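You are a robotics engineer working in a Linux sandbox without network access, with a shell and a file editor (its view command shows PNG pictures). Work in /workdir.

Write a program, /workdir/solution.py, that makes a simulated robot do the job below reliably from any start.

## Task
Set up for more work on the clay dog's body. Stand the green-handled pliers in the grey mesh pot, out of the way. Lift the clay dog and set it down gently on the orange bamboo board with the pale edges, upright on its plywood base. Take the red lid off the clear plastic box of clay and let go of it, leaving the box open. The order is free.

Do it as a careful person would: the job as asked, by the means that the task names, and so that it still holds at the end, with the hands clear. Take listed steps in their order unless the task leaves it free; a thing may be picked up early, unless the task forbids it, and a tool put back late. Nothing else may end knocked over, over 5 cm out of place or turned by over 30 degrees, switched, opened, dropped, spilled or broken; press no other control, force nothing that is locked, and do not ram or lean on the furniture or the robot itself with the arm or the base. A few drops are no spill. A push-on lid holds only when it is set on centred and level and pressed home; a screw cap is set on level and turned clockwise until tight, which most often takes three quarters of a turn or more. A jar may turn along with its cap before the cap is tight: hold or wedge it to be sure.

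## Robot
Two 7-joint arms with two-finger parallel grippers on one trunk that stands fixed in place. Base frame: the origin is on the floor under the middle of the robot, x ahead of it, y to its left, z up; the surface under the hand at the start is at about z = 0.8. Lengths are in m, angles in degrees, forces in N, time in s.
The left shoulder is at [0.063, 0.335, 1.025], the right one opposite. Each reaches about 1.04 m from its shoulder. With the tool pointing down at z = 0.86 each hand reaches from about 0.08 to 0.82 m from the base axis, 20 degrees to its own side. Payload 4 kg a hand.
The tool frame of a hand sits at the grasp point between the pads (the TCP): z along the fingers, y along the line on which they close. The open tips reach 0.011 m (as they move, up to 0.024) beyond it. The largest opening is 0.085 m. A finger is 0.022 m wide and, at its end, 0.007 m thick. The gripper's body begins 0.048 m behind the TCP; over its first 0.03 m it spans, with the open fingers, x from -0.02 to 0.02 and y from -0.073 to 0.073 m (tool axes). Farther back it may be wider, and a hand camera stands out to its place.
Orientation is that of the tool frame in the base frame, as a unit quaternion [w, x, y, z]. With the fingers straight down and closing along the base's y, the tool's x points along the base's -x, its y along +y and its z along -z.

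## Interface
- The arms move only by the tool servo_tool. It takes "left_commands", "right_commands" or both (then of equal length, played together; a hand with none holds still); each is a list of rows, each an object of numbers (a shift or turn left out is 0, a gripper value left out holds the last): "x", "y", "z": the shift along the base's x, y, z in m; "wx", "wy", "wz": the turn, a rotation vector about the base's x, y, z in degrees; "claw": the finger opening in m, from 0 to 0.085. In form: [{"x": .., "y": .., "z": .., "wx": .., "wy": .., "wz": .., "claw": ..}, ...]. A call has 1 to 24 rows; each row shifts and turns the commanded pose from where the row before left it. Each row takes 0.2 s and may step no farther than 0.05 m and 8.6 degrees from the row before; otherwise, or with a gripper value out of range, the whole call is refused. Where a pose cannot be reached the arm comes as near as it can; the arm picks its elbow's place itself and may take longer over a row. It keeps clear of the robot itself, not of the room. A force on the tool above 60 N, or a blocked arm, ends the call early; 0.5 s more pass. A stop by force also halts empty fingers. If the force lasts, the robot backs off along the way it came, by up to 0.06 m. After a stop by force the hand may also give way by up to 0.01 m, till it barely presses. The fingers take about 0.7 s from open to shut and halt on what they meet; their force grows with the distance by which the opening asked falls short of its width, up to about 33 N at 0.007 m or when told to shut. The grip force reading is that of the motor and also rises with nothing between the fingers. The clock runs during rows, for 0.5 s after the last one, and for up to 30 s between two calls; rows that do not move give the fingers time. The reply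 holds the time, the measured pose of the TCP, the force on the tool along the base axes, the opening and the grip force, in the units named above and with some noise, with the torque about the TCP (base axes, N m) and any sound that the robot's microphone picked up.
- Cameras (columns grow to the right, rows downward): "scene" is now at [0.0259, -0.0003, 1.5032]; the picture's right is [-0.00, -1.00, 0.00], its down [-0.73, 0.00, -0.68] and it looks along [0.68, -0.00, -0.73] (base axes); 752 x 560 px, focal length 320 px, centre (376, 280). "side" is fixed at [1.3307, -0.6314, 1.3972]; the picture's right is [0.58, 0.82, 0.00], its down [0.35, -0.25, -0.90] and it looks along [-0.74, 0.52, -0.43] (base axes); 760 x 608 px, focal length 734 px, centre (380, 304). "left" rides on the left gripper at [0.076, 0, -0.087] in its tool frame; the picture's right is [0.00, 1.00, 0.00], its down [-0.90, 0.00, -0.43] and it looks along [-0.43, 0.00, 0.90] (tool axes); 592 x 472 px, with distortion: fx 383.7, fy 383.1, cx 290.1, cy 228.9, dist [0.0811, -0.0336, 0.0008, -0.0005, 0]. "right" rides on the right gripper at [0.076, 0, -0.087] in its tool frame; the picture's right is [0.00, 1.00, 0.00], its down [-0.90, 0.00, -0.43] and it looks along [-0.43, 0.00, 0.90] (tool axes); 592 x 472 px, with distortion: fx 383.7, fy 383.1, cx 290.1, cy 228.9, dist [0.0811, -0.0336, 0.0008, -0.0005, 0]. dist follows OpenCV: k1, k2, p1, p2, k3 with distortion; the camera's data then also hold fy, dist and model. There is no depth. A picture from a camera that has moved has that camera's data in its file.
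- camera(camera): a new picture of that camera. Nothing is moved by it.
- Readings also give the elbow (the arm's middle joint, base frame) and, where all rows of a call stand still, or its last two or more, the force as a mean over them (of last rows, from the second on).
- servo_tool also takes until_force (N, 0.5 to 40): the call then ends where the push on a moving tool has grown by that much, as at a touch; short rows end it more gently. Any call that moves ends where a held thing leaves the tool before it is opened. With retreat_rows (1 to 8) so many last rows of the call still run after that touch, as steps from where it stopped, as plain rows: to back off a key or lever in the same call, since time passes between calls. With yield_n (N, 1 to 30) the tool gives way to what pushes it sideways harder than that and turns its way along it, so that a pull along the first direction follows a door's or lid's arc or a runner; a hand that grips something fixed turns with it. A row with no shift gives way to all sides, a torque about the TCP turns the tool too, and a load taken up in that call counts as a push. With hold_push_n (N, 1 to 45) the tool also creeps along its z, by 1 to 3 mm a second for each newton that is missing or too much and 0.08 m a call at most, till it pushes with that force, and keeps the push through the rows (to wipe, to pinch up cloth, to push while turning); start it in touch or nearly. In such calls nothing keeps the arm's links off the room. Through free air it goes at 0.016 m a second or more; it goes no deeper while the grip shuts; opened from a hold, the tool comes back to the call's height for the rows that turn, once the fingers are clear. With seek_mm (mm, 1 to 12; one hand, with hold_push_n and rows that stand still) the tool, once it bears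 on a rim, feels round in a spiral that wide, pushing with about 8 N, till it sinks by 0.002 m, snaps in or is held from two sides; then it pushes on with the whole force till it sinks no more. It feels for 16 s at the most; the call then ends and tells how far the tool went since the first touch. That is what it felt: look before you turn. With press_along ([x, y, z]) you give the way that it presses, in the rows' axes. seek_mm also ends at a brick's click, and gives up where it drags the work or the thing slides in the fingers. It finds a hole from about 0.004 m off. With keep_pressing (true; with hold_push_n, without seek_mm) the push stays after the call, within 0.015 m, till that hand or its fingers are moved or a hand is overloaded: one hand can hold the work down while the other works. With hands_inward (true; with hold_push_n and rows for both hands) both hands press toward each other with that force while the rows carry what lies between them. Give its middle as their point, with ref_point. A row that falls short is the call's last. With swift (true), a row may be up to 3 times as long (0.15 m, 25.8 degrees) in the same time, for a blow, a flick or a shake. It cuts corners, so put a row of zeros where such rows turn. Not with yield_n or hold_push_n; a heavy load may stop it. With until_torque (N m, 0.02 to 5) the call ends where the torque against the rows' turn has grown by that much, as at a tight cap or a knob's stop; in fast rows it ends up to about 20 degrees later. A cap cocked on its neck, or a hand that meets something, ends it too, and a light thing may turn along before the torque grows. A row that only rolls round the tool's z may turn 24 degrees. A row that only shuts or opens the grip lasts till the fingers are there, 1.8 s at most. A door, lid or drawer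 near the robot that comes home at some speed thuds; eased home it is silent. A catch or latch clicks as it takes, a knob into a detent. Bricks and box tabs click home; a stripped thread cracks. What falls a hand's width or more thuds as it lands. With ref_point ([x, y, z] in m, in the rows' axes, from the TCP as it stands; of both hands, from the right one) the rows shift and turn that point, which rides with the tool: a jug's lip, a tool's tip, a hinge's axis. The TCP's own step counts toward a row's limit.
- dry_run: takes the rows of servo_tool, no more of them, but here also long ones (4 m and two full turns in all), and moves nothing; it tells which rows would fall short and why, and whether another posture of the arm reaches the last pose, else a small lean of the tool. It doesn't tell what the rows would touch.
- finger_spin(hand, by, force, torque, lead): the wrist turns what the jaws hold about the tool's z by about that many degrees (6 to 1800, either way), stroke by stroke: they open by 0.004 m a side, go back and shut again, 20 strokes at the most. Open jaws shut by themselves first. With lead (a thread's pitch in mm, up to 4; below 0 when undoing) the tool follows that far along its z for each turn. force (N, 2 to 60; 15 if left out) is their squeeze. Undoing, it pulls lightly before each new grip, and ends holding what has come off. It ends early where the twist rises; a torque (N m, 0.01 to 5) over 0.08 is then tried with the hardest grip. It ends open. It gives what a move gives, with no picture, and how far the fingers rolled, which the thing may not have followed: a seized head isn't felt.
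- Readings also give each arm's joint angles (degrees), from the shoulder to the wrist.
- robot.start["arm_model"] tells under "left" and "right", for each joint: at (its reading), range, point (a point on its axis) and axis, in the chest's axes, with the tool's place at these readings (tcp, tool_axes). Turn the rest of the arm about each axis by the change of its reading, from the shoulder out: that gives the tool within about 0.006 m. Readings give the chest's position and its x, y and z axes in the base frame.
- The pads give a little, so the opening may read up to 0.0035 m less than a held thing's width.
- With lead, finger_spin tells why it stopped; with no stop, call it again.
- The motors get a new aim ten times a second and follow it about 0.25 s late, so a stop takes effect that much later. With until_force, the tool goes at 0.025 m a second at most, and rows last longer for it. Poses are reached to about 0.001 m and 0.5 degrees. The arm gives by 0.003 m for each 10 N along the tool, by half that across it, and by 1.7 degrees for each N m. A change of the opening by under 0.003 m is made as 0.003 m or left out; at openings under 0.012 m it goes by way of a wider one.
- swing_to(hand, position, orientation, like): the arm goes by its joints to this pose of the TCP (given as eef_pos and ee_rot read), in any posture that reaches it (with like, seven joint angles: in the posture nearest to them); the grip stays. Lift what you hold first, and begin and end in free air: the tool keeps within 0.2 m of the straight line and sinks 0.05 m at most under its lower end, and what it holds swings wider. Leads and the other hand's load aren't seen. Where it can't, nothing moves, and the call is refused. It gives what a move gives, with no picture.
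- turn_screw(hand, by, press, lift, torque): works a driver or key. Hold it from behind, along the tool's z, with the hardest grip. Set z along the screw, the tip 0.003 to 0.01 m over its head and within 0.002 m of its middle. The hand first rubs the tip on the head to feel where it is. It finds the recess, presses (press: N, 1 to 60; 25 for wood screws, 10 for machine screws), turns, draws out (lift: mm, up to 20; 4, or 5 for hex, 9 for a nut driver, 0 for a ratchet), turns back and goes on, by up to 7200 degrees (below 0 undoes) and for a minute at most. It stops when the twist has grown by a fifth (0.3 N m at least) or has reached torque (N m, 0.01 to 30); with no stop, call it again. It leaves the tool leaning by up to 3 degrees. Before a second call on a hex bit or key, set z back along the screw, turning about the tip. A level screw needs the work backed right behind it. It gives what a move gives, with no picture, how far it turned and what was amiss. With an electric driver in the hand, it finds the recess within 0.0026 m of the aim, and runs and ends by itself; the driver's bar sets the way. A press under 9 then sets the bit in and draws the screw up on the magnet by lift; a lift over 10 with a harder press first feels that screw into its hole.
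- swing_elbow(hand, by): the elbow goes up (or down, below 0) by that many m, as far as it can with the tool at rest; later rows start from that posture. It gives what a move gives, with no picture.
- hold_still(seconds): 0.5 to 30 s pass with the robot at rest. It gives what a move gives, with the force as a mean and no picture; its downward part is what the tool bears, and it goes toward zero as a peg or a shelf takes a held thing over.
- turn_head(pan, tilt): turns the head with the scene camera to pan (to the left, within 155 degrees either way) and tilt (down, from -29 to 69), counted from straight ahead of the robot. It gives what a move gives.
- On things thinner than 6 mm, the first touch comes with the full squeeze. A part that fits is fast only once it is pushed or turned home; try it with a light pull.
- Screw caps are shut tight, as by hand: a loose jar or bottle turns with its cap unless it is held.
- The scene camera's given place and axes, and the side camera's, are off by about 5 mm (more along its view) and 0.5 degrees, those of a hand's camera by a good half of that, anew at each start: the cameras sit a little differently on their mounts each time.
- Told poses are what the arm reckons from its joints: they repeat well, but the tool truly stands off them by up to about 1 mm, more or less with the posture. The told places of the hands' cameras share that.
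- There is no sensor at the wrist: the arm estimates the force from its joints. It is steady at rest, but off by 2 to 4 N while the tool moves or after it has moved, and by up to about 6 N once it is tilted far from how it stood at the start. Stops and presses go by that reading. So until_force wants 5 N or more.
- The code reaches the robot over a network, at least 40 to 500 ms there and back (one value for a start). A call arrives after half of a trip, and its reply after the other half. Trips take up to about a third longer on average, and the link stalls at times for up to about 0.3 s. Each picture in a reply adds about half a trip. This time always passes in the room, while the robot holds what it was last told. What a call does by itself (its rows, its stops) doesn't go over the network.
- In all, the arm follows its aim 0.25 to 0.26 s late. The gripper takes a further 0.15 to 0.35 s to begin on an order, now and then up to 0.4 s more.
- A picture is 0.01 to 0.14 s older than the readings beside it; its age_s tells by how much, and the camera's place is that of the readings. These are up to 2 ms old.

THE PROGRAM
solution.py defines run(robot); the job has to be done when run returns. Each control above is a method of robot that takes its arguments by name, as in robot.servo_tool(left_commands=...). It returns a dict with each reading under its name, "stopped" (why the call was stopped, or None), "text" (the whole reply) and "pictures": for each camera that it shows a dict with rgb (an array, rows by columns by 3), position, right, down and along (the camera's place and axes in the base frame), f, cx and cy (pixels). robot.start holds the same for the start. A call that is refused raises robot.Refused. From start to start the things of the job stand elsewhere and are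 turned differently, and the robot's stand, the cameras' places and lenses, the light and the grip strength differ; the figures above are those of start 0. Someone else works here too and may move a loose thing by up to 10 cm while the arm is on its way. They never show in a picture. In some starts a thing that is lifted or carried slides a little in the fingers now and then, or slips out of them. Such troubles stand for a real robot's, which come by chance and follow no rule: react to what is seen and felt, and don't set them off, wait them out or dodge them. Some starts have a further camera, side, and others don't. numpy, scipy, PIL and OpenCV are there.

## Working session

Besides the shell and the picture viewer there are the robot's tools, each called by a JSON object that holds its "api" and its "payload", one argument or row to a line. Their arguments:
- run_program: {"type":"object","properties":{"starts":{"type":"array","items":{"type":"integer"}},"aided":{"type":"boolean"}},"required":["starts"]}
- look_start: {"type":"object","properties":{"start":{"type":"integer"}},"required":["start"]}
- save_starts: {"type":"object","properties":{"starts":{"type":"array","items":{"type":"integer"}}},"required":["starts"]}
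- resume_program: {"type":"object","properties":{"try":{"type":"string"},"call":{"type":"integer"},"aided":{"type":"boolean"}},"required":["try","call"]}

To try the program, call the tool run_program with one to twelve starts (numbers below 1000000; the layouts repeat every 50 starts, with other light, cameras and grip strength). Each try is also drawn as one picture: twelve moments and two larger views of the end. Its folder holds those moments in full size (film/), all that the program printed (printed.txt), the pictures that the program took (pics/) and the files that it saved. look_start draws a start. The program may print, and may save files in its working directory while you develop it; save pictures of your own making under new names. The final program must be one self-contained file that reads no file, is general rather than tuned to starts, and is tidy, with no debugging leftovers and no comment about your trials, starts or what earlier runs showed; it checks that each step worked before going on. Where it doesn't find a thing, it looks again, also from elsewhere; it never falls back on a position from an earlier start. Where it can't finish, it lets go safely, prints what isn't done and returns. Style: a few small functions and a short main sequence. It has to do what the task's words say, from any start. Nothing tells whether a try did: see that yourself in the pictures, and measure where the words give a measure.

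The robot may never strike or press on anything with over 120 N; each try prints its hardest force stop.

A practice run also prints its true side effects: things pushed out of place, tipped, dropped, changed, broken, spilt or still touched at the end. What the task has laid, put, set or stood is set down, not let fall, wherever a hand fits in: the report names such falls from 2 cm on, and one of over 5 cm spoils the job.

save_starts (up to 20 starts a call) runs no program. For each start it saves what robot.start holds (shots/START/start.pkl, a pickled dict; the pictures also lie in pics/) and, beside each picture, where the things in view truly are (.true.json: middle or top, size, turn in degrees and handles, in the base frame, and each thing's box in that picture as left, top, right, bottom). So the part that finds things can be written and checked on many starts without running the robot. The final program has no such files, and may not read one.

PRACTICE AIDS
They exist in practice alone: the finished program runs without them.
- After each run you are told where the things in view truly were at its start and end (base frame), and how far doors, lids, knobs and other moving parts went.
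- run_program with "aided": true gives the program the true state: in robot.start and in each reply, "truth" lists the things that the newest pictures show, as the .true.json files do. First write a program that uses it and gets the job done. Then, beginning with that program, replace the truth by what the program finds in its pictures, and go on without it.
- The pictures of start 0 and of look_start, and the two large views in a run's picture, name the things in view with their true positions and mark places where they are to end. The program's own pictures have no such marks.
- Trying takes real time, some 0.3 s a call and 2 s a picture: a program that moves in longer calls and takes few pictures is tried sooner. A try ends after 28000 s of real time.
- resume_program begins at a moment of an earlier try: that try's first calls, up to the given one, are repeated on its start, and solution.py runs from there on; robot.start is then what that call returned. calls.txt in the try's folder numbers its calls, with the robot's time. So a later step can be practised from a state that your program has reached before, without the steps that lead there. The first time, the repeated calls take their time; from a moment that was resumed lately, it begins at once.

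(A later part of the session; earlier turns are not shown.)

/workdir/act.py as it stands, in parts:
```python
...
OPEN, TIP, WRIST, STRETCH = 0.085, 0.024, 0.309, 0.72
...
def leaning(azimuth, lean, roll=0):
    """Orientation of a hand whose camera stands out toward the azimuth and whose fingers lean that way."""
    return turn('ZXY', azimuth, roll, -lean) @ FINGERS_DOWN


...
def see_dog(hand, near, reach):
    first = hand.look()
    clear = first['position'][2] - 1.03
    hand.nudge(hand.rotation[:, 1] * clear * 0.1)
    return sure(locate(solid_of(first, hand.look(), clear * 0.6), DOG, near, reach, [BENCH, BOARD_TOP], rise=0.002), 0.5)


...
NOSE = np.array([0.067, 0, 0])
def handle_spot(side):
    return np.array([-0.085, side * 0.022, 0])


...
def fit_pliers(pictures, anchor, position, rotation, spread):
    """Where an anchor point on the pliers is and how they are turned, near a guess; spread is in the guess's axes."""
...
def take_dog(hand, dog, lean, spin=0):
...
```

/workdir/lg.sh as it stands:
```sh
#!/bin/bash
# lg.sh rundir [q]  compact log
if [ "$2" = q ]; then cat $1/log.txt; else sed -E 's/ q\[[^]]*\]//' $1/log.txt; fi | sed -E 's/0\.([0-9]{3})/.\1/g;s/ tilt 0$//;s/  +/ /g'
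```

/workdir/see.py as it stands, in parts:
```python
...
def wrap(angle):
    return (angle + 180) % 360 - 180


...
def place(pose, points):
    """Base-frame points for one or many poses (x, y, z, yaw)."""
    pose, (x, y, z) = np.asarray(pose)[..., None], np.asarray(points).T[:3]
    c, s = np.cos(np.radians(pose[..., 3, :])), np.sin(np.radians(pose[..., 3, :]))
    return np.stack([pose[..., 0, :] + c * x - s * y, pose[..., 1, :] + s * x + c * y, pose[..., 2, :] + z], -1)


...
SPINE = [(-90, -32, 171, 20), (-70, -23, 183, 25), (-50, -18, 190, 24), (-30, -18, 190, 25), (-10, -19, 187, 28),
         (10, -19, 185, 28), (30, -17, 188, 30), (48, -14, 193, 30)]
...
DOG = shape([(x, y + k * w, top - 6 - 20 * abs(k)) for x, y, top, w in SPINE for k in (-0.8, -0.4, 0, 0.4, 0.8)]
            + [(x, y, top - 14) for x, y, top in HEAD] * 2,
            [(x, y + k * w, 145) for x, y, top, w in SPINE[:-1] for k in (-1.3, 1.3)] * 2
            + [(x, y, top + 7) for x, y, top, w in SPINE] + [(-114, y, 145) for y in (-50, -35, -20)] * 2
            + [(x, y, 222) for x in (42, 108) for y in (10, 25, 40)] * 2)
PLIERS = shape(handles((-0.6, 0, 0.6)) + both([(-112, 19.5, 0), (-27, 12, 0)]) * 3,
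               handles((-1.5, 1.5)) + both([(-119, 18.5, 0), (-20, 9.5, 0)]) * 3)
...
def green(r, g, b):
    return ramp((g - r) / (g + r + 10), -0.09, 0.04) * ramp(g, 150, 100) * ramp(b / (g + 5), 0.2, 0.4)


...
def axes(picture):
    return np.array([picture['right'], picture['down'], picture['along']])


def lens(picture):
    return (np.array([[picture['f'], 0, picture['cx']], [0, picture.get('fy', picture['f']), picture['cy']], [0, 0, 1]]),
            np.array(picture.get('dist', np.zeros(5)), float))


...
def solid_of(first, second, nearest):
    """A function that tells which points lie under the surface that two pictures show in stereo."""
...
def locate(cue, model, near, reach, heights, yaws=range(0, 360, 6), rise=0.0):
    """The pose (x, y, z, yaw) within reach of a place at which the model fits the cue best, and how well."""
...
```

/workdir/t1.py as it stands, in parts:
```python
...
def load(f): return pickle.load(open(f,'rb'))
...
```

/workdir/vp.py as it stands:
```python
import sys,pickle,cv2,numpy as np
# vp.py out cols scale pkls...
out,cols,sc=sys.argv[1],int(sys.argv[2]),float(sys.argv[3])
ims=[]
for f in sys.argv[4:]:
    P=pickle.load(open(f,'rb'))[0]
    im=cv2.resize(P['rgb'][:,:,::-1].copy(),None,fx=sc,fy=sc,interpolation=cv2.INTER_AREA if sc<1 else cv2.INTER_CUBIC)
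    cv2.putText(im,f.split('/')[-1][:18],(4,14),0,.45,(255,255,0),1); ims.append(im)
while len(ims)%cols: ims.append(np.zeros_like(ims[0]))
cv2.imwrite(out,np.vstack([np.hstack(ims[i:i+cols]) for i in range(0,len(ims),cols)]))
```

View /workdir/view/a.png

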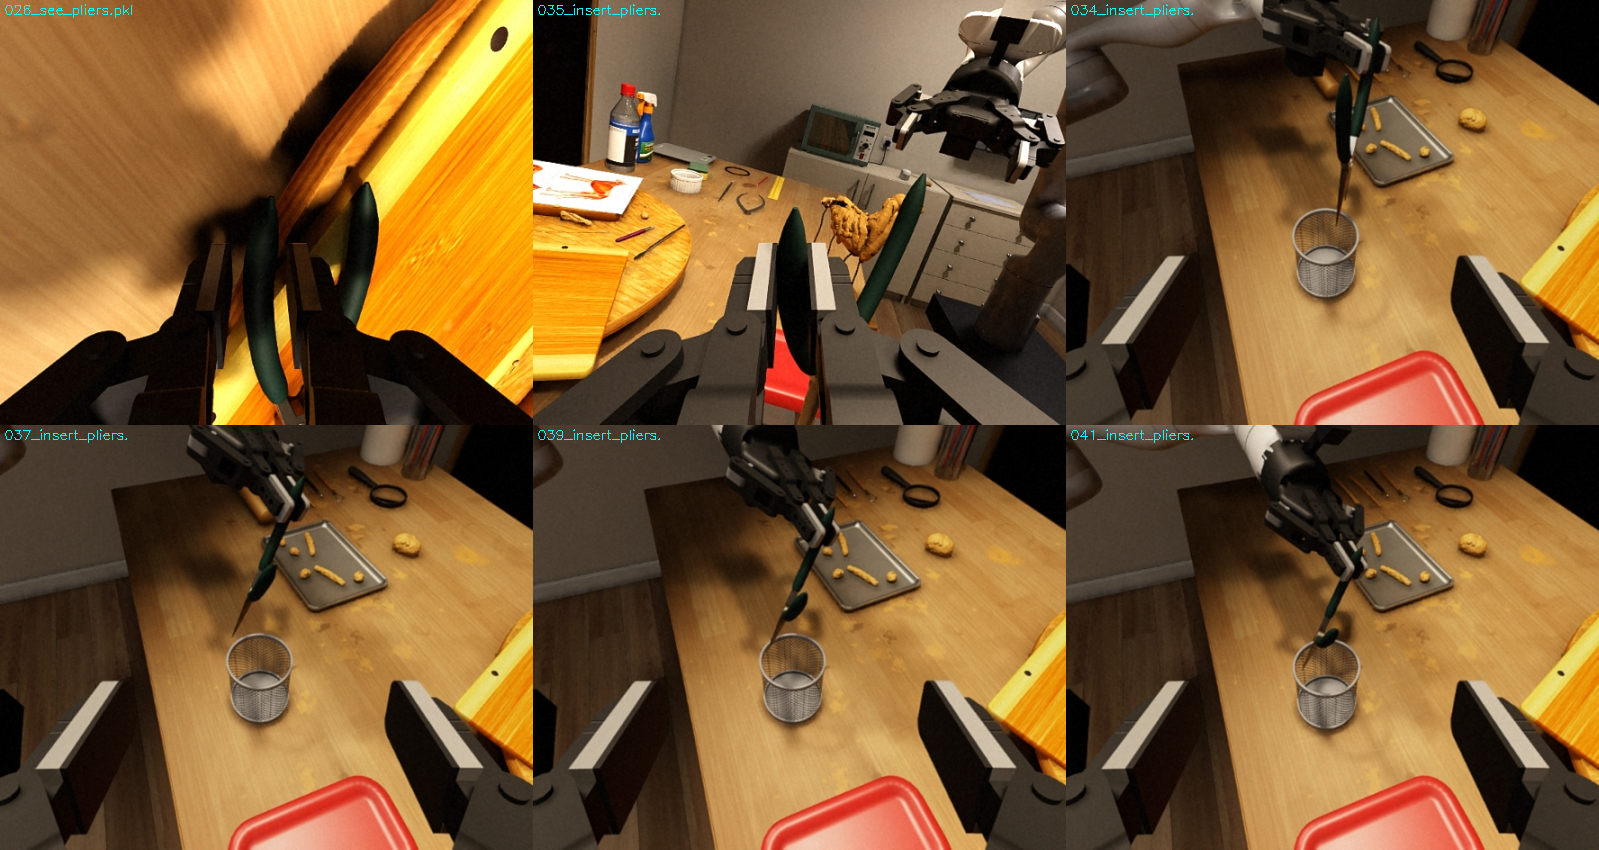

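```bash
cd /workdir && cat > t5.py <<'EOF'
import pickle,sys,cv2,numpy as np
exec(open('see.py').read()); exec(open('act.py').read())
def L(f): return pickle.load(open(f,'rb'))
def hp(r,h): return np.array(r[h+'_eef_pos']), Rotation.from_quat(np.roll(r[h+'_ee_rot'],-1)).as_matrix()
def px(P,X):
    K,d=lens(P); q=(np.asarray(X)-P['position'])@axes(P).T
    return cv2.projectPoints(q.reshape(-1,1,3),np.zeros(3),np.zeros(3),K,d)[0][:,0]
def draw(P,sets,sc=2,box=None):
    im=cv2.resize((255*(P['rgb'][:,:,::-1]/255.)**.7).astype(np.uint8),None,fx=sc,fy=sc,interpolation=cv2.INTER_CUBIC)
    for X,c in sets:
        for u,v in px(P,X): cv2.circle(im,(int((u+.5)*sc),int((v+.5)*sc)),1,c,-1)
    return im if box is None else im[box[1]*sc:box[3]*sc,box[0]*sc:box[2]*sc]
if __name__=='__main__':
    d='runs/016_start9/'
    Pw,T,r,_=L(d+'034_insert_pliers.pkl'); Ph,_,_,_=L(d+'035_insert_pliers.pkl')
    print(T['long-nosed pliers'])
    p,R=hp(r,'left'); held=leaning(180,0,-24).T
    spot=handle_spot(-1); g=np.array([0,0,TIP-.012])
    M=np.vstack([PLIERS[PLIERS[:,3]>0,:3],np.outer(np.linspace(-.3,1,14),NOSE)])
    X0=p+R@g+(M-spot)@(R@held).T
    at,A,q=fit_pliers([Pw,Ph],spot,p+R@g,R@held,[0.006,0.002,0.006,6,20,4]); X1=at+(M-spot)@A.T
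    a=draw(Pw,[(X0,(255,255,0)),(X1,(0,0,255))],3,(200,0,400,340)); b=draw(Ph,[(X0,(255,255,0)),(X1,(0,0,255))],3,(220,132,480,472))
    c=cv2.resize((green(*cv2.GaussianBlur(Pw['rgb'].astype(np.float32),(0,0),.8).transpose(2,0,1))*255).astype(np.uint8)[0:340,200:400],None,fx=3,fy=3)
    cv2.imwrite('view/a.png',np.hstack([a,b,cv2.cvtColor(c,8)]))
EOF
python3 t5.py
```

```text
{'name': 'long-nosed pliers', 'centre': [0.559, 0.267, 1.045], 'size': [0.186, 0.038, 0.011], 'yaw': -132.0, 'tilt': 88, 'foot_top_z': [0.952, 1.139]}
```

View /workdir/view/a.png

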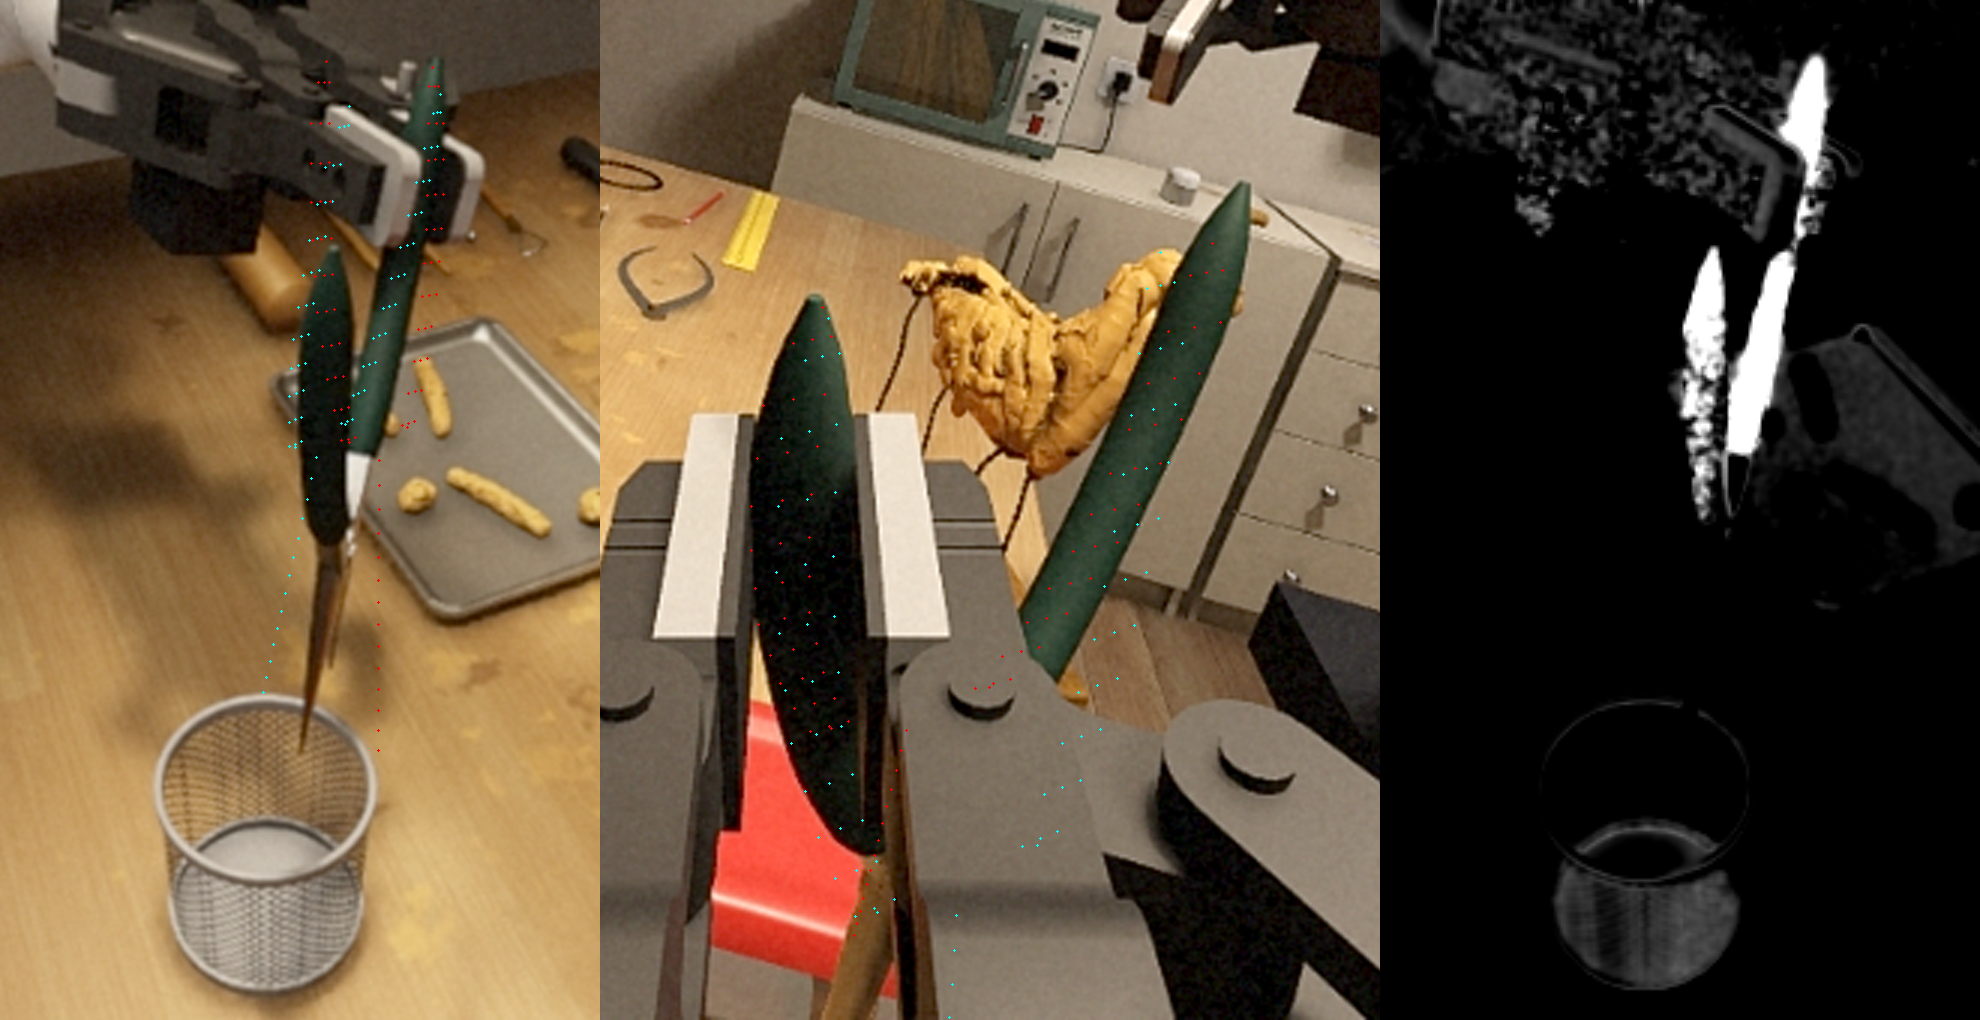

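```bash
cd /workdir
ls runs/016_start0 | tr '\n' ' '; cat > t6.py <<'EOF'
from t5 import *
import glob,time
def tp(T):
    t=T['clay dog model']; c=np.array(t['centre']); return np.r_[c[:2],c[2]-.123,t['yaw']+90]
ims=[]
for d in ('runs/016_start0','runs/016_start9'):
    fs=sorted(glob.glob(d+'/*take_dog.pkl'))
    for a,b in zip(fs[::2],fs[1::2]):
        Pa,T,r,h=L(a); Pb=L(b)[0]; t=tp(T); t0=time.time()
        s=solid_of(Pa,Pb,0.07); p,sc=locate(s,DOG,t,.1,[t[2]])
        e=p-t; print(a[5:-13],h,'camz %.3f'%Pa['position'][2],np.round(e[:2]*1000),'%.0f'%wrap(e[3]),'%.2f at truth %.2f'%(sc,s(place(t,DOG))@DOG[:,3]),'%.1fs'%(time.time()-t0))
        g=np.stack(np.meshgrid(np.arange(-.15,.15,.002),np.arange(-.1,.1,.002)),-1).reshape(-1,2)
        H=sum(s(place(t,np.c_[g,np.full(len(g),z)])) for z in np.arange(0.02,.27,.005))/50
        ims.append(cv2.applyColorMap((H.reshape(100,150)*255).astype(np.uint8),cv2.COLORMAP_TURBO))
n=len(ims)//4
cv2.imwrite('view/a.png',cv2.resize(np.vstack([np.hstack(ims[i*4:i*4+4]) for i in range(n)]),None,fx=2,fy=2))
EOF
python3 t6.py
```

```text
009_see_pot.pkl 012_see_pot.pkl 015_see_pliers.pkl 018_see_pliers.pkl 019_see_board.pkl 022_see_pliers.pkl 024_see_pliers.pkl 026_see_pliers.pkl 033_insert_pliers.pkl 034_insert_pliers.pkl 036_insert_pliers.pkl 038_insert_pliers.pkl 040_insert_pliers.pkl 048_stands_in.pkl 055_see_lid.pkl 058_see_lid.pkl 061_see_board.pkl 064_see_board.pkl 069_see_dog.pkl 071_see_dog.pkl 074_see_dog.pkl 076_see_dog.pkl 079_take_dog.pkl 081_take_dog.pkl 083_take_dog.pkl 085_take_dog.pkl 087_take_dog.pkl 089_take_dog.pkl 091_take_dog.pkl 093_take_dog.pkl 108_see_dog.pkl 110_see_dog.pkl 113_see_dog.pkl 115_see_dog.pkl 118_take_dog.pkl 120_take_dog.pkl 122_take_dog.pkl 124_take_dog.pkl 126_take_dog.pkl 128_take_dog.pkl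 130_take_dog.pkl 132_take_dog.pkl calls.txt film film.png log.txt pics printed.txt solution.py 016_start0/079 right camz 1.155 [-0.  4.] -4 0.74 at truth 0.62 0.4s
016_start0/083 right camz 1.125 [-1. -4.] 2 0.60 at truth 0.58 0.5s
016_start0/087 right camz 1.096 [  8. -60.] 7 0.43 at truth 0.31 0.4s
016_start0/091 right camz 1.070 [-37. -29.] -170 0.37 at truth 0.18 0.4s
016_start0/118 left camz 1.164 [ 5. -4.] 3 0.54 at truth 0.45 0.5s
016_start0/122 left camz 1.133 [-6.  7.] -7 0.51 at truth 0.29 0.4s
016_start0/126 left camz 1.104 [ 65. -48.] 2 0.35 at truth 0.20 0.4s
016_start0/130 left camz 1.079 [ 64. -48.] 2 0.34 at truth 0.16 0.4s
016_start9/116 right camz 1.145 [-3.  4.] 2 0.76 at truth 0.69 0.4s
016_start9/120 right camz 1.114 [-38.  89.] -129 0.23 at truth 0.12 0.4s
016_start9/124 right camz 1.084 [-28.  45.] 19 0.37 at truth 0.24 0.4s
016_start9/128 right camz 1.059 [-38.  77.] 8 0.37 at truth 0.13 0.4s
016_start9/155 left camz 1.164 [  4. -13.] 5 0.41 at truth 0.28 0.4s
016_start9/159 left camz 1.133 [ 9. -7.] 8 0.41 at truth 0.36 0.4s
016_start9/163 left camz 1.103 [ 53. -34.] 17 0.36 at truth 0.22 0.4s
016_start9/167 left camz 1.079 [ 44. -29.] 14 0.34 at truth 0.19 0.4s
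016_start9/188 left camz 1.158 [-2.  7.] -8 0.58 at truth 0.51 0.4s
016_start9/192 left camz 1.127 [-0.  4.] -7 0.45 at truth 0.38 0.4s
016_start9/196 left camz 1.098 [ 67. -51.] 4 0.40 at truth 0.18 0.4s
016_start9/200 left camz 1.079 [ 62. -49.] 4 0.37 at truth 0.21 0.4s
```

View /workdir/view/a.png

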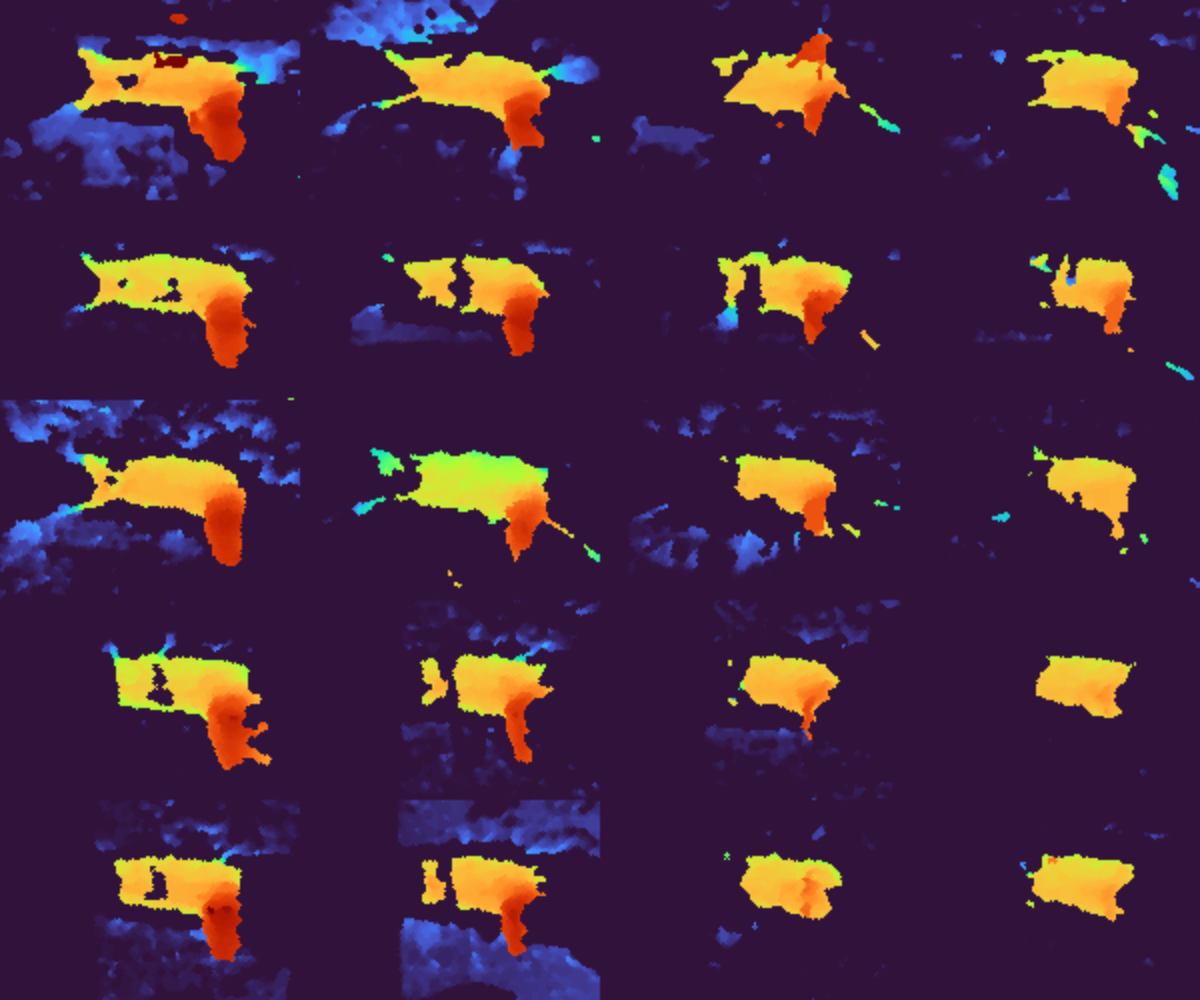

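```bash
cd /workdir && ./lg.sh runs/016_start9 | sed -n '130,400p' | grep -v camera_shift | awk 'NR>8' | cut -c1-110 | grep -v "^aim" | head -62; cat > t7.py <<'EOF'
from t5 import *
import glob
def tp(T):
    t=T['clay dog model']; c=np.array(t['centre']); return np.r_[c[:2],c[2]-.123,t['yaw']+90]
for d in ('runs/016_start0','runs/016_start9'):
    fs=sorted(glob.glob(d+'/*see_dog.pkl'))
    for a,b in zip(fs[::2],fs[1::2]):
        Pa,T,r,h=L(a); Pb=L(b)[0]; t=tp(T); s=solid_of(Pa,Pb,(Pa['position'][2]-1.03)*.6)
        pts=np.array([(x,y) for x,y,_,_ in SPINE]+[(66,28),(84,28),(66,44),(84,44)])/1000
        H=sum(s(place(t,np.c_[pts,np.full(len(pts),z)])) for z in np.arange(0.1,.27,.001))+100
        print(a[5:-12],h[0],'%.3f'%Pa['position'][2],np.round(H),np.round(t,3))
print([s[2] for s in SPINE])
EOF
python3 t7.py
```

```text
take_dog grip 0 #132 t179 R [.478 -.200 .953] F[-3 1 1] w.0538 
take_dog #133 t181 R [.478 -.199 .976] F[-1 -0 -10] w.0538 
carry_dog #134 t182 R [.566 -.181 .984] F[-2 0 -7] w.0538 
carry_dog #135 t188 R [.547 -.222 .985] F[2 1 -8] w.0538 
carry_dog #136 t190 R [.546 -.223 .953] F[4 0 -8] w.0538 TOUCH 
carry_dog #137 t191 R [.546 -.223 .953] F[3 -1 -6] w.0538 TOUCH 
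let_go grip .085 #138 t193 R [.547 -.223 .953] F[2 -1 1] w.0851 
let_go #139 t194 R [.521 -.201 1.027] F[3 1 -0] w.0851 
let_go #140 t195 R [.508 -.190 1.143] F[4 -0 0] w.0851 
park #141 t196 R [.508 -.190 1.143] F[4 -0 0] w.0851 
park #142 t198 R [.369 -.470 1.270] F[2 2 0] w.0851 
see_dog #146 t205 L [.471 -.164 1.268] F[-0 -2 -0] w.0851 
 SEE #147 dog [.551 -.196 .797] 317 score 0.83 err [1.5 1.5 -2.9] 1.3
see_dog #151 t209 L [.503 -.179 1.155] F[-0 -0 0] w.0851 
 SEE #152 dog [.548 -.197 .795] 316 score 0.88 err [-1.9 1.0 -4.9] 0.2
 plan_board ('[.912 .100 .866 -5.156]', 48)
take_dog #153 t212 L [.543 -.220 1.095] F[2 -2 2] w.0851 
take_dog #154 t213 L [.543 -.219 1.052] F[1 -1 0] w.0851 
take_dog #156 t214 L [.537 -.214 1.052] F[2 -2 1] w.0851 
take_dog #158 t216 L [.543 -.220 1.021] F[1 -2 1] w.0851 
take_dog #160 t217 L [.537 -.215 1.021] F[1 -1 1] w.0851 
take_dog #162 t219 L [.543 -.220 .990] F[1 -2 1] w.0851 
take_dog #164 t220 L [.537 -.214 .991] F[1 -2 -0] w.0851 
take_dog #166 t221 L [.543 -.220 .967] F[-0 -2 1] w.0851 
take_dog #168 t222 L [.537 -.214 .967] F[0 -1 1] w.0851 
take_dog #170 t223 L [.543 -.220 .966] F[1 -1 2] w.0851 
take_dog grip 0 #171 t225 L [.543 -.219 .966] F[1 -0 1] w.0525 
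take_dog #172 t228 L [.548 -.218 1.010] F[2 2 12] w.0000 e tool; the commanded pose is now the measured one 
let_go grip .085 #173 t230 L [.548 -.219 1.010] F[1 -1 0] w.0851 
let_go #174 t232 L [.501 -.177 1.048] F[1 -1 2] w.0851 ERR 14 1
let_go #175 t234 L [.479 -.157 1.154] F[1 -2 0] w.0851 
see_dog #179 t238 L [.468 -.160 1.264] F[2 -2 1] w.0851 
 SEE #180 dog [.553 -.212 .792] 314 score 0.78 err [0.1 -0.8 -8.4] -0.6
see_dog #184 t242 L [.506 -.193 1.150] F[1 -2 0] w.0851 
 SEE #185 dog [.550 -.210 .788] 314 score 0.90 err [-3.3 1.5 -11.6] -0.5
 plan_board ('[.912 .100 .866 -5.156]', 48)
take_dog #186 t244 L [.544 -.233 1.089] F[2 -1 0] w.0851 
take_dog #187 t246 L [.543 -.232 1.045] F[2 -2 1] w.0851 
take_dog #189 t247 L [.538 -.226 1.045] F[2 -1 1] w.0851 
take_dog #191 t249 L [.545 -.231 1.015] F[1 -1 -0] w.0851 
take_dog #193 t250 L [.539 -.226 1.014] F[1 -1 0] w.0851 
take_dog #195 t251 L [.543 -.233 .985] F[1 -3 1] w.0851 
take_dog #197 t252 L [.538 -.227 .986] F[1 -2 1] w.0851 
take_dog #199 t254 L [.542 -.230 .966] F[1 -0 3] w.0851 TOUCH 
take_dog #201 t255 L [.536 -.225 .966] F[1 -1 1] w.0851 
take_dog #203 t257 L [.544 -.232 .966] F[-2 1 9] w.0851 ERR 6 0
take_dog grip 0 #204 t258 L [.546 -.231 .966] F[1 2 9] w.0518 
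take_dog #205 t260 L [.544 -.231 .981] F[1 -0 -6] w.0515 ERR 7 1
016_start0/069 r 1.390 [165. 180. 189. 189. 182. 186. 190. 190. 237. 237. 233. 234.] [  0.507  -0.322   0.8   269.   ]
016_start0/074 r 1.271 [168. 178. 187. 188. 185. 186. 187. 191. 240. 235. 234. 235.] [  0.507  -0.322   0.8   269.   ]
016_start0/108 l 1.390 [163. 176. 182. 181. 181. 182. 181. 185. 237. 240. 231. 233.] [  0.455  -0.199   0.8   -42.   ]
016_start0/113 l 1.272 [168. 178. 185. 188. 182. 177. 184. 191. 237. 243. 236. 239.] [  0.455  -0.199   0.8   -42.   ]
016_start9/106 r 1.382 [169. 180. 187. 182. 180. 181. 182. 188. 100. 100. 100. 100.] [  0.465  -0.22    0.8   108.   ]
016_start9/111 r 1.262 [163. 177. 186. 183. 180. 177. 179. 183. 238. 239. 230. 100.] [  0.465  -0.22    0.8   108.   ]
016_start9/145 l 1.379 [171. 175. 185. 100. 185. 185. 186. 192. 237. 244. 236. 239.] [  0.55   -0.198   0.8   -44.   ]
016_start9/150 l 1.266 [171. 181. 189. 187. 185. 182. 185. 192. 238. 243. 238. 237.] [  0.55   -0.198   0.8   -44.   ]
016_start9/178 l 1.377 [169. 168. 100. 100. 185. 178. 181. 187. 237. 243. 232. 234.] [  0.553  -0.211   0.8   -45.   ]
016_start9/183 l 1.262 [161. 174. 183. 181. 178. 178. 180. 182. 235. 238. 230. 232.] [  0.553  -0.211   0.8   -45.   ]
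[171, 183, 190, 190, 187, 185, 188, 193]
```

```bash
cd /workdir && tail -32 e10.py; ./lg.sh runs/016_start0 q | grep -E "^(park|aim|insert|take_dog grip|carry)" | awk '{print $1,$2,$4,$0}' | sed -E 's/^([a-z_]+ [^ ]+ [^ ]+).* (\[[^]]*\]) F.* (q\[.*)/\1 \2 \3/' | uniq -f2 | head -50
```

```text
        p,R=dog_grip(stage,hd+turn*(i+1)/n,lean,spin,0.82); b.move('right',p,R,step=0.025,turn=6)
    peek(b,'right',DOG); put_dog(b,'right')
    go(b,'right',[0.35,-0.5,1.25],hand(-20,25))
    take_dog(b,'left',48,0); o,hd=dog_now(b); k=b.kin['left']
    p,R=dog_grip(o,hd,48,0,0.885); b.move('left',p,R,step=0.02)
    tgt=board+dirn(21)*-0.038+dirn(111)*0.012
    p,R=dog_grip(tgt,-5,48,0,0.880); log('stretch',stretch(k,p,R)); b.move('left',p,R,step=0.025,turn=6); peek(b,'left',DOG)
    put_dog(b,'left')
def lid(b):
    T=b.truth; b.move('left',[0.45,0.3,1.25],hand(0,25)); b.pic('scene'); c=np.array(T['lid']['centre']); show(b,'lid')
    R=hand(0,70); g=np.array([c[0]-0.056,c[1],0.8185])
    b.move('right',[0.38,-0.15,1.2],hand(20,40))
    b.swing('right',g+[-0.015,0,0.17],R,like=[70,50,-26,113,-82,-93,9])
    b.move('right',g+[-0.045,0,0.08],R); b.pic('right','l0'); c=np.array(T['lid']['centre']); show(b,'lid');g=np.array([c[0]-0.056,c[1],0.8185])
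    b.move('right',g+[-0.045,0,0.02],R,step=0.02)
    b.move('right',g+[-0.02,0,0.002],R,step=0.005,until_force=6)
    b.move('right',g,R,step=0.005,until_force=6); b.grip('right',0.0)
    Rl=hand(0,-10); p=c+[-0.035,0.043,0]; p[2]=0.91
    b.move('left',p+[0.05,0.02,0.17],Rl,claw=0.03); b.move('left',p,Rl)
    b.move('left',p-[0,0,0.035],Rl,step=0.002,until_force=5)
    p=b.pose('left')[0]+[0,0,0.0008]; b.move('left',p,Rl); b.grip('left',0.0)
    for dz in (0.005,0.01,0.015,0.02,0.03,0.05): b.move('left',p+[0,0,dz],Rl,step=0.002)
    b.pic('right','l1'); peek(b,'left','lid','scrap box')
    b.move('left',p+[0.02,-0.16,0.05],Rl,step=0.02)
    b.move('left',p+[0.02,-0.16,-0.03],Rl,step=0.02); b.pic('left','l2'); peek(b,'left','lid')
    b.move('left',p+[0.02,-0.16,-0.06],Rl,step=0.003,until_force=5); p=b.pose('left')[0]; b.grip('left',0.03); b.move('left',p+[0.03,0,0.15],Rl)
    b.grip('right',0.085); b.move('right',g+[-0.045,0,0.015],R,step=0.01); b.move('right',g+[-0.045,0,0.15],R); b.pic('scene','end'); show(b,'lid','scrap box',PL,DOG)
def run(robot):
    b=Bot(robot); b.kin={h:Kin(robot.start,h) for h in ('left','right')}
    go(b,'left',[0.48,0.28,1.28],hand(0,25)); go(b,'right',[0.47,-0.27,1.3],hand(0,25))
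    b.pic('left','lsurvey'); b.pic('right','rsurvey'); peek(b,'left')
    pliers(b); b.move('left',[0.35,0.4,1.28],hand(0,25)); peek(b,'left'); dog(b); peek(b,'left'); lid(b)
park #1 L [.323 .193 1.225] q[33 -1 6 74 0 106 153] 
park #3 L [.369 .469 1.272] q[-6 -12 16 80 0 87 8] 
park #4 R [.450 -.094 1.124] q[19 21 -19 67 7 93 143] 
park #6 R [.369 -.471 1.269] q[-20 -12 7 81 -4 86 12] 
aim #7 L [.369 .469 1.272] q[-6 -12 16 80 0 87 8] 
aim #8 L [.440 .306 1.183] q[2 -12 -0 99 -1 63 2] 
aim #10 L [.439 .305 1.184] q[2 -12 -0 99 -1 63 2] 
aim #11 L [.312 .409 1.064] q[-7 -29 6 130 6 48 -7] 
aim #13 L [.311 .408 1.100] q[-6 -30 5 124 6 56 -6] 
aim #14 L [.741 .166 1.184] q[9 36 -11 39 8 76 -2] 
aim #16 L [.741 .165 1.183] q[10 36 -11 39 8 76 -2] 
aim #17 L [.690 .150 1.121] q[9 27 -12 66 8 58 -4] 
aim #29 R [.369 -.471 1.269] q[-20 -12 8 81 -4 86 12] 
aim #30 R [.295 .235 1.149] q[-101 -9 -160 112 -116 11 118] ERR 6 1
insert_pliers #31 L [.663 .236 .988] q[6 42 -5 56 2 79 -68] 
insert_pliers #32 L [.399 .465 1.102] q[-91 45 -38 107 -52 90 122] 
insert_pliers #35 L [.399 .465 1.085] q[-90 42 -36 106 -49 88 120] 
insert_pliers #37 L [.399 .465 1.059] q[-89 45 -36 107 -48 86 124] 
insert_pliers #39 L [.399 .466 1.015] q[-88 51 -34 108 -46 82 128] 
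insert_pliers #41 L [.392 .462 .975] q[-88 56 -32 109 -44 78 133] 
insert_pliers #42 L [.392 .462 .948] q[-87 59 -31 109 -43 77 135] TOUCH 
insert_pliers #43 L [.392 .463 .948] q[-87 59 -31 109 -43 76 135] TOUCH 
insert_pliers #44 L [.392 .462 .949] q[-87 59 -31 109 -42 76 135] 
insert_pliers grip #45 [.392 .462 .949] q[-87 59 -31 109 -43 76 135] 
insert_pliers #46 L [.355 .521 .955] q[-92 59 -29 100 -38 87 131] 
insert_pliers #47 L [.356 .521 1.156] q[-96 38 -35 95 -48 103 112] 
park #49 L [.356 .521 1.155] q[-96 38 -35 95 -48 103 112] 
park #50 L [.369 .469 1.270] q[-118 -23 -44 79 -38 101 47] 
park #51 R [.295 .235 1.148] q[-101 -9 -160 112 -116 11 118] 
park #52 R [.371 -.471 1.271] q[-5 -12 17 80 0 86 8] 
aim #53 L [.369 .469 1.270] q[-118 -23 -44 79 -38 101 47] 
aim #54 L [.452 .039 1.183] q[-91 -44 -60 85 -66 97 51] 
aim #56 L [.451 .038 1.184] q[-91 -44 -60 85 -66 97 51] 
aim #57 L [.382 .102 1.130] q[-68 -36 -52 106 -52 79 55] 
aim #59 L [.382 .102 1.130] q[-68 -36 -52 106 -52 80 55] 
aim #60 L [.709 .174 1.243] q[-143 -41 -96 43 -65 90 24] 
aim #62 L [.709 .174 1.243] q[-142 -40 -95 44 -65 89 25] 
aim #63 L [.790 .119 1.131] q[-152 -54 -102 28 -71 88 17] 
park #65 L [.790 .119 1.131] q[-152 -54 -102 28 -71 87 17] 
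park #66 L [.371 .470 1.270] q[-112 -20 -44 79 -34 98 43] 
aim #67 R [.371 -.471 1.271] q[-5 -12 17 80 0 86 8] 
aim #68 R [.446 -.303 1.274] q[4 -9 0 80 0 79 1] 
aim #72 R [.448 -.339 1.274] q[2 -9 6 80 -3 79 8] 
aim #73 R [.456 -.326 1.154] q[2 -10 2 103 -0 57 1] 
take_dog grip #95 [.484 -.334 .957] q[8 26 -12 97 31 70 -124] 
carry_dog #97 R [.434 -.210 .985] q[22 25 -17 92 27 81 -138] 
carry_dog #98 R [.450 -.221 .985] q[14 13 -24 111 37 57 -98] 
carry_dog #99 R [.450 -.221 .960] q[14 15 -23 114 39 53 -101] TOUCH 
park #104 R [.410 -.189 1.149] q[17 4 -26 89 27 85 -86] 
park #105 R [.371 -.470 1.270] q[7 -14 24 81 4 87 4] 
```

```bash
cd /workdir && cat > t8.py <<'EOF'
import json,glob,numpy as np
rows=[]
for s in range(30):
    T={}
    for f in glob.glob(f'shots/{s}/**/*.true.json',recursive=True):
        j=json.load(open(f)); j=j.get('things',j) if isinstance(j,dict) else j
        for t in j: T[t['name']]=t
    b=np.array(T['lid']['centre']); p=np.array(T['tool pot']['centre'])-b; d=np.array(T['clay dog model']['centre'])-b
    rows.append('%d:(%.0f,%.0f)'%(s,p[0]*1e3,p[1]*1e3))
    if s==9:
        for n,t in T.items():
            c=np.array(t['centre'])-b
            if c[0]<.45 and abs(c[1])<.8 and .79<t['centre'][2]<1.1: print(n,np.round(c[:2],2),t.get('size'),t.get('foot_top_z'))
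print(*rows)
EOF
python3 t8.py
```

```text
long-nosed pliers [0.32 0.09] [0.186, 0.038, 0.011] [0.865, 0.876]
tool pot [0.01 0.2 ] [0.08, 0.08, 0.098] [0.8, 0.898]
clay dog model [-0.05 -0.29] [0.127, 0.241, 0.246] [0.8, 1.046]
bamboo board [0.42 0.03] [0.235, 0.35, 0.011] [0.855, 0.866]
scrap box [0. 0.] [0.162, 0.09, 0.061] [0.8, 0.861]
clay strip [-0.03 -0.23] None None
lid [0. 0.] [0.17, 0.098, 0.017] [0.851, 0.868]
thick clay roll [-0.  0.] None None
steel spatula [ 0.28 -0.21] [0.16, 0.008, 0.006] [0.855, 0.861]
0:(-60,351) 1:(36,119) 2:(-69,304) 3:(-77,142) 4:(68,227) 5:(-87,350) 6:(-27,112) 7:(-81,372) 8:(-51,240) 9:(12,200) 10:(23,276) 11:(24,394) 12:(-48,251) 13:(-92,325) 14:(-20,279) 15:(-38,141) 16:(-81,210) 17:(-8,307) 18:(-77,159) 19:(69,282) 20:(27,319) 21:(-74,216) 22:(131,206) 23:(121,139) 24:(-81,172) 25:(-4,367) 26:(82,249) 27:(-25,261) 28:(56,222) 29:(59,246)
```

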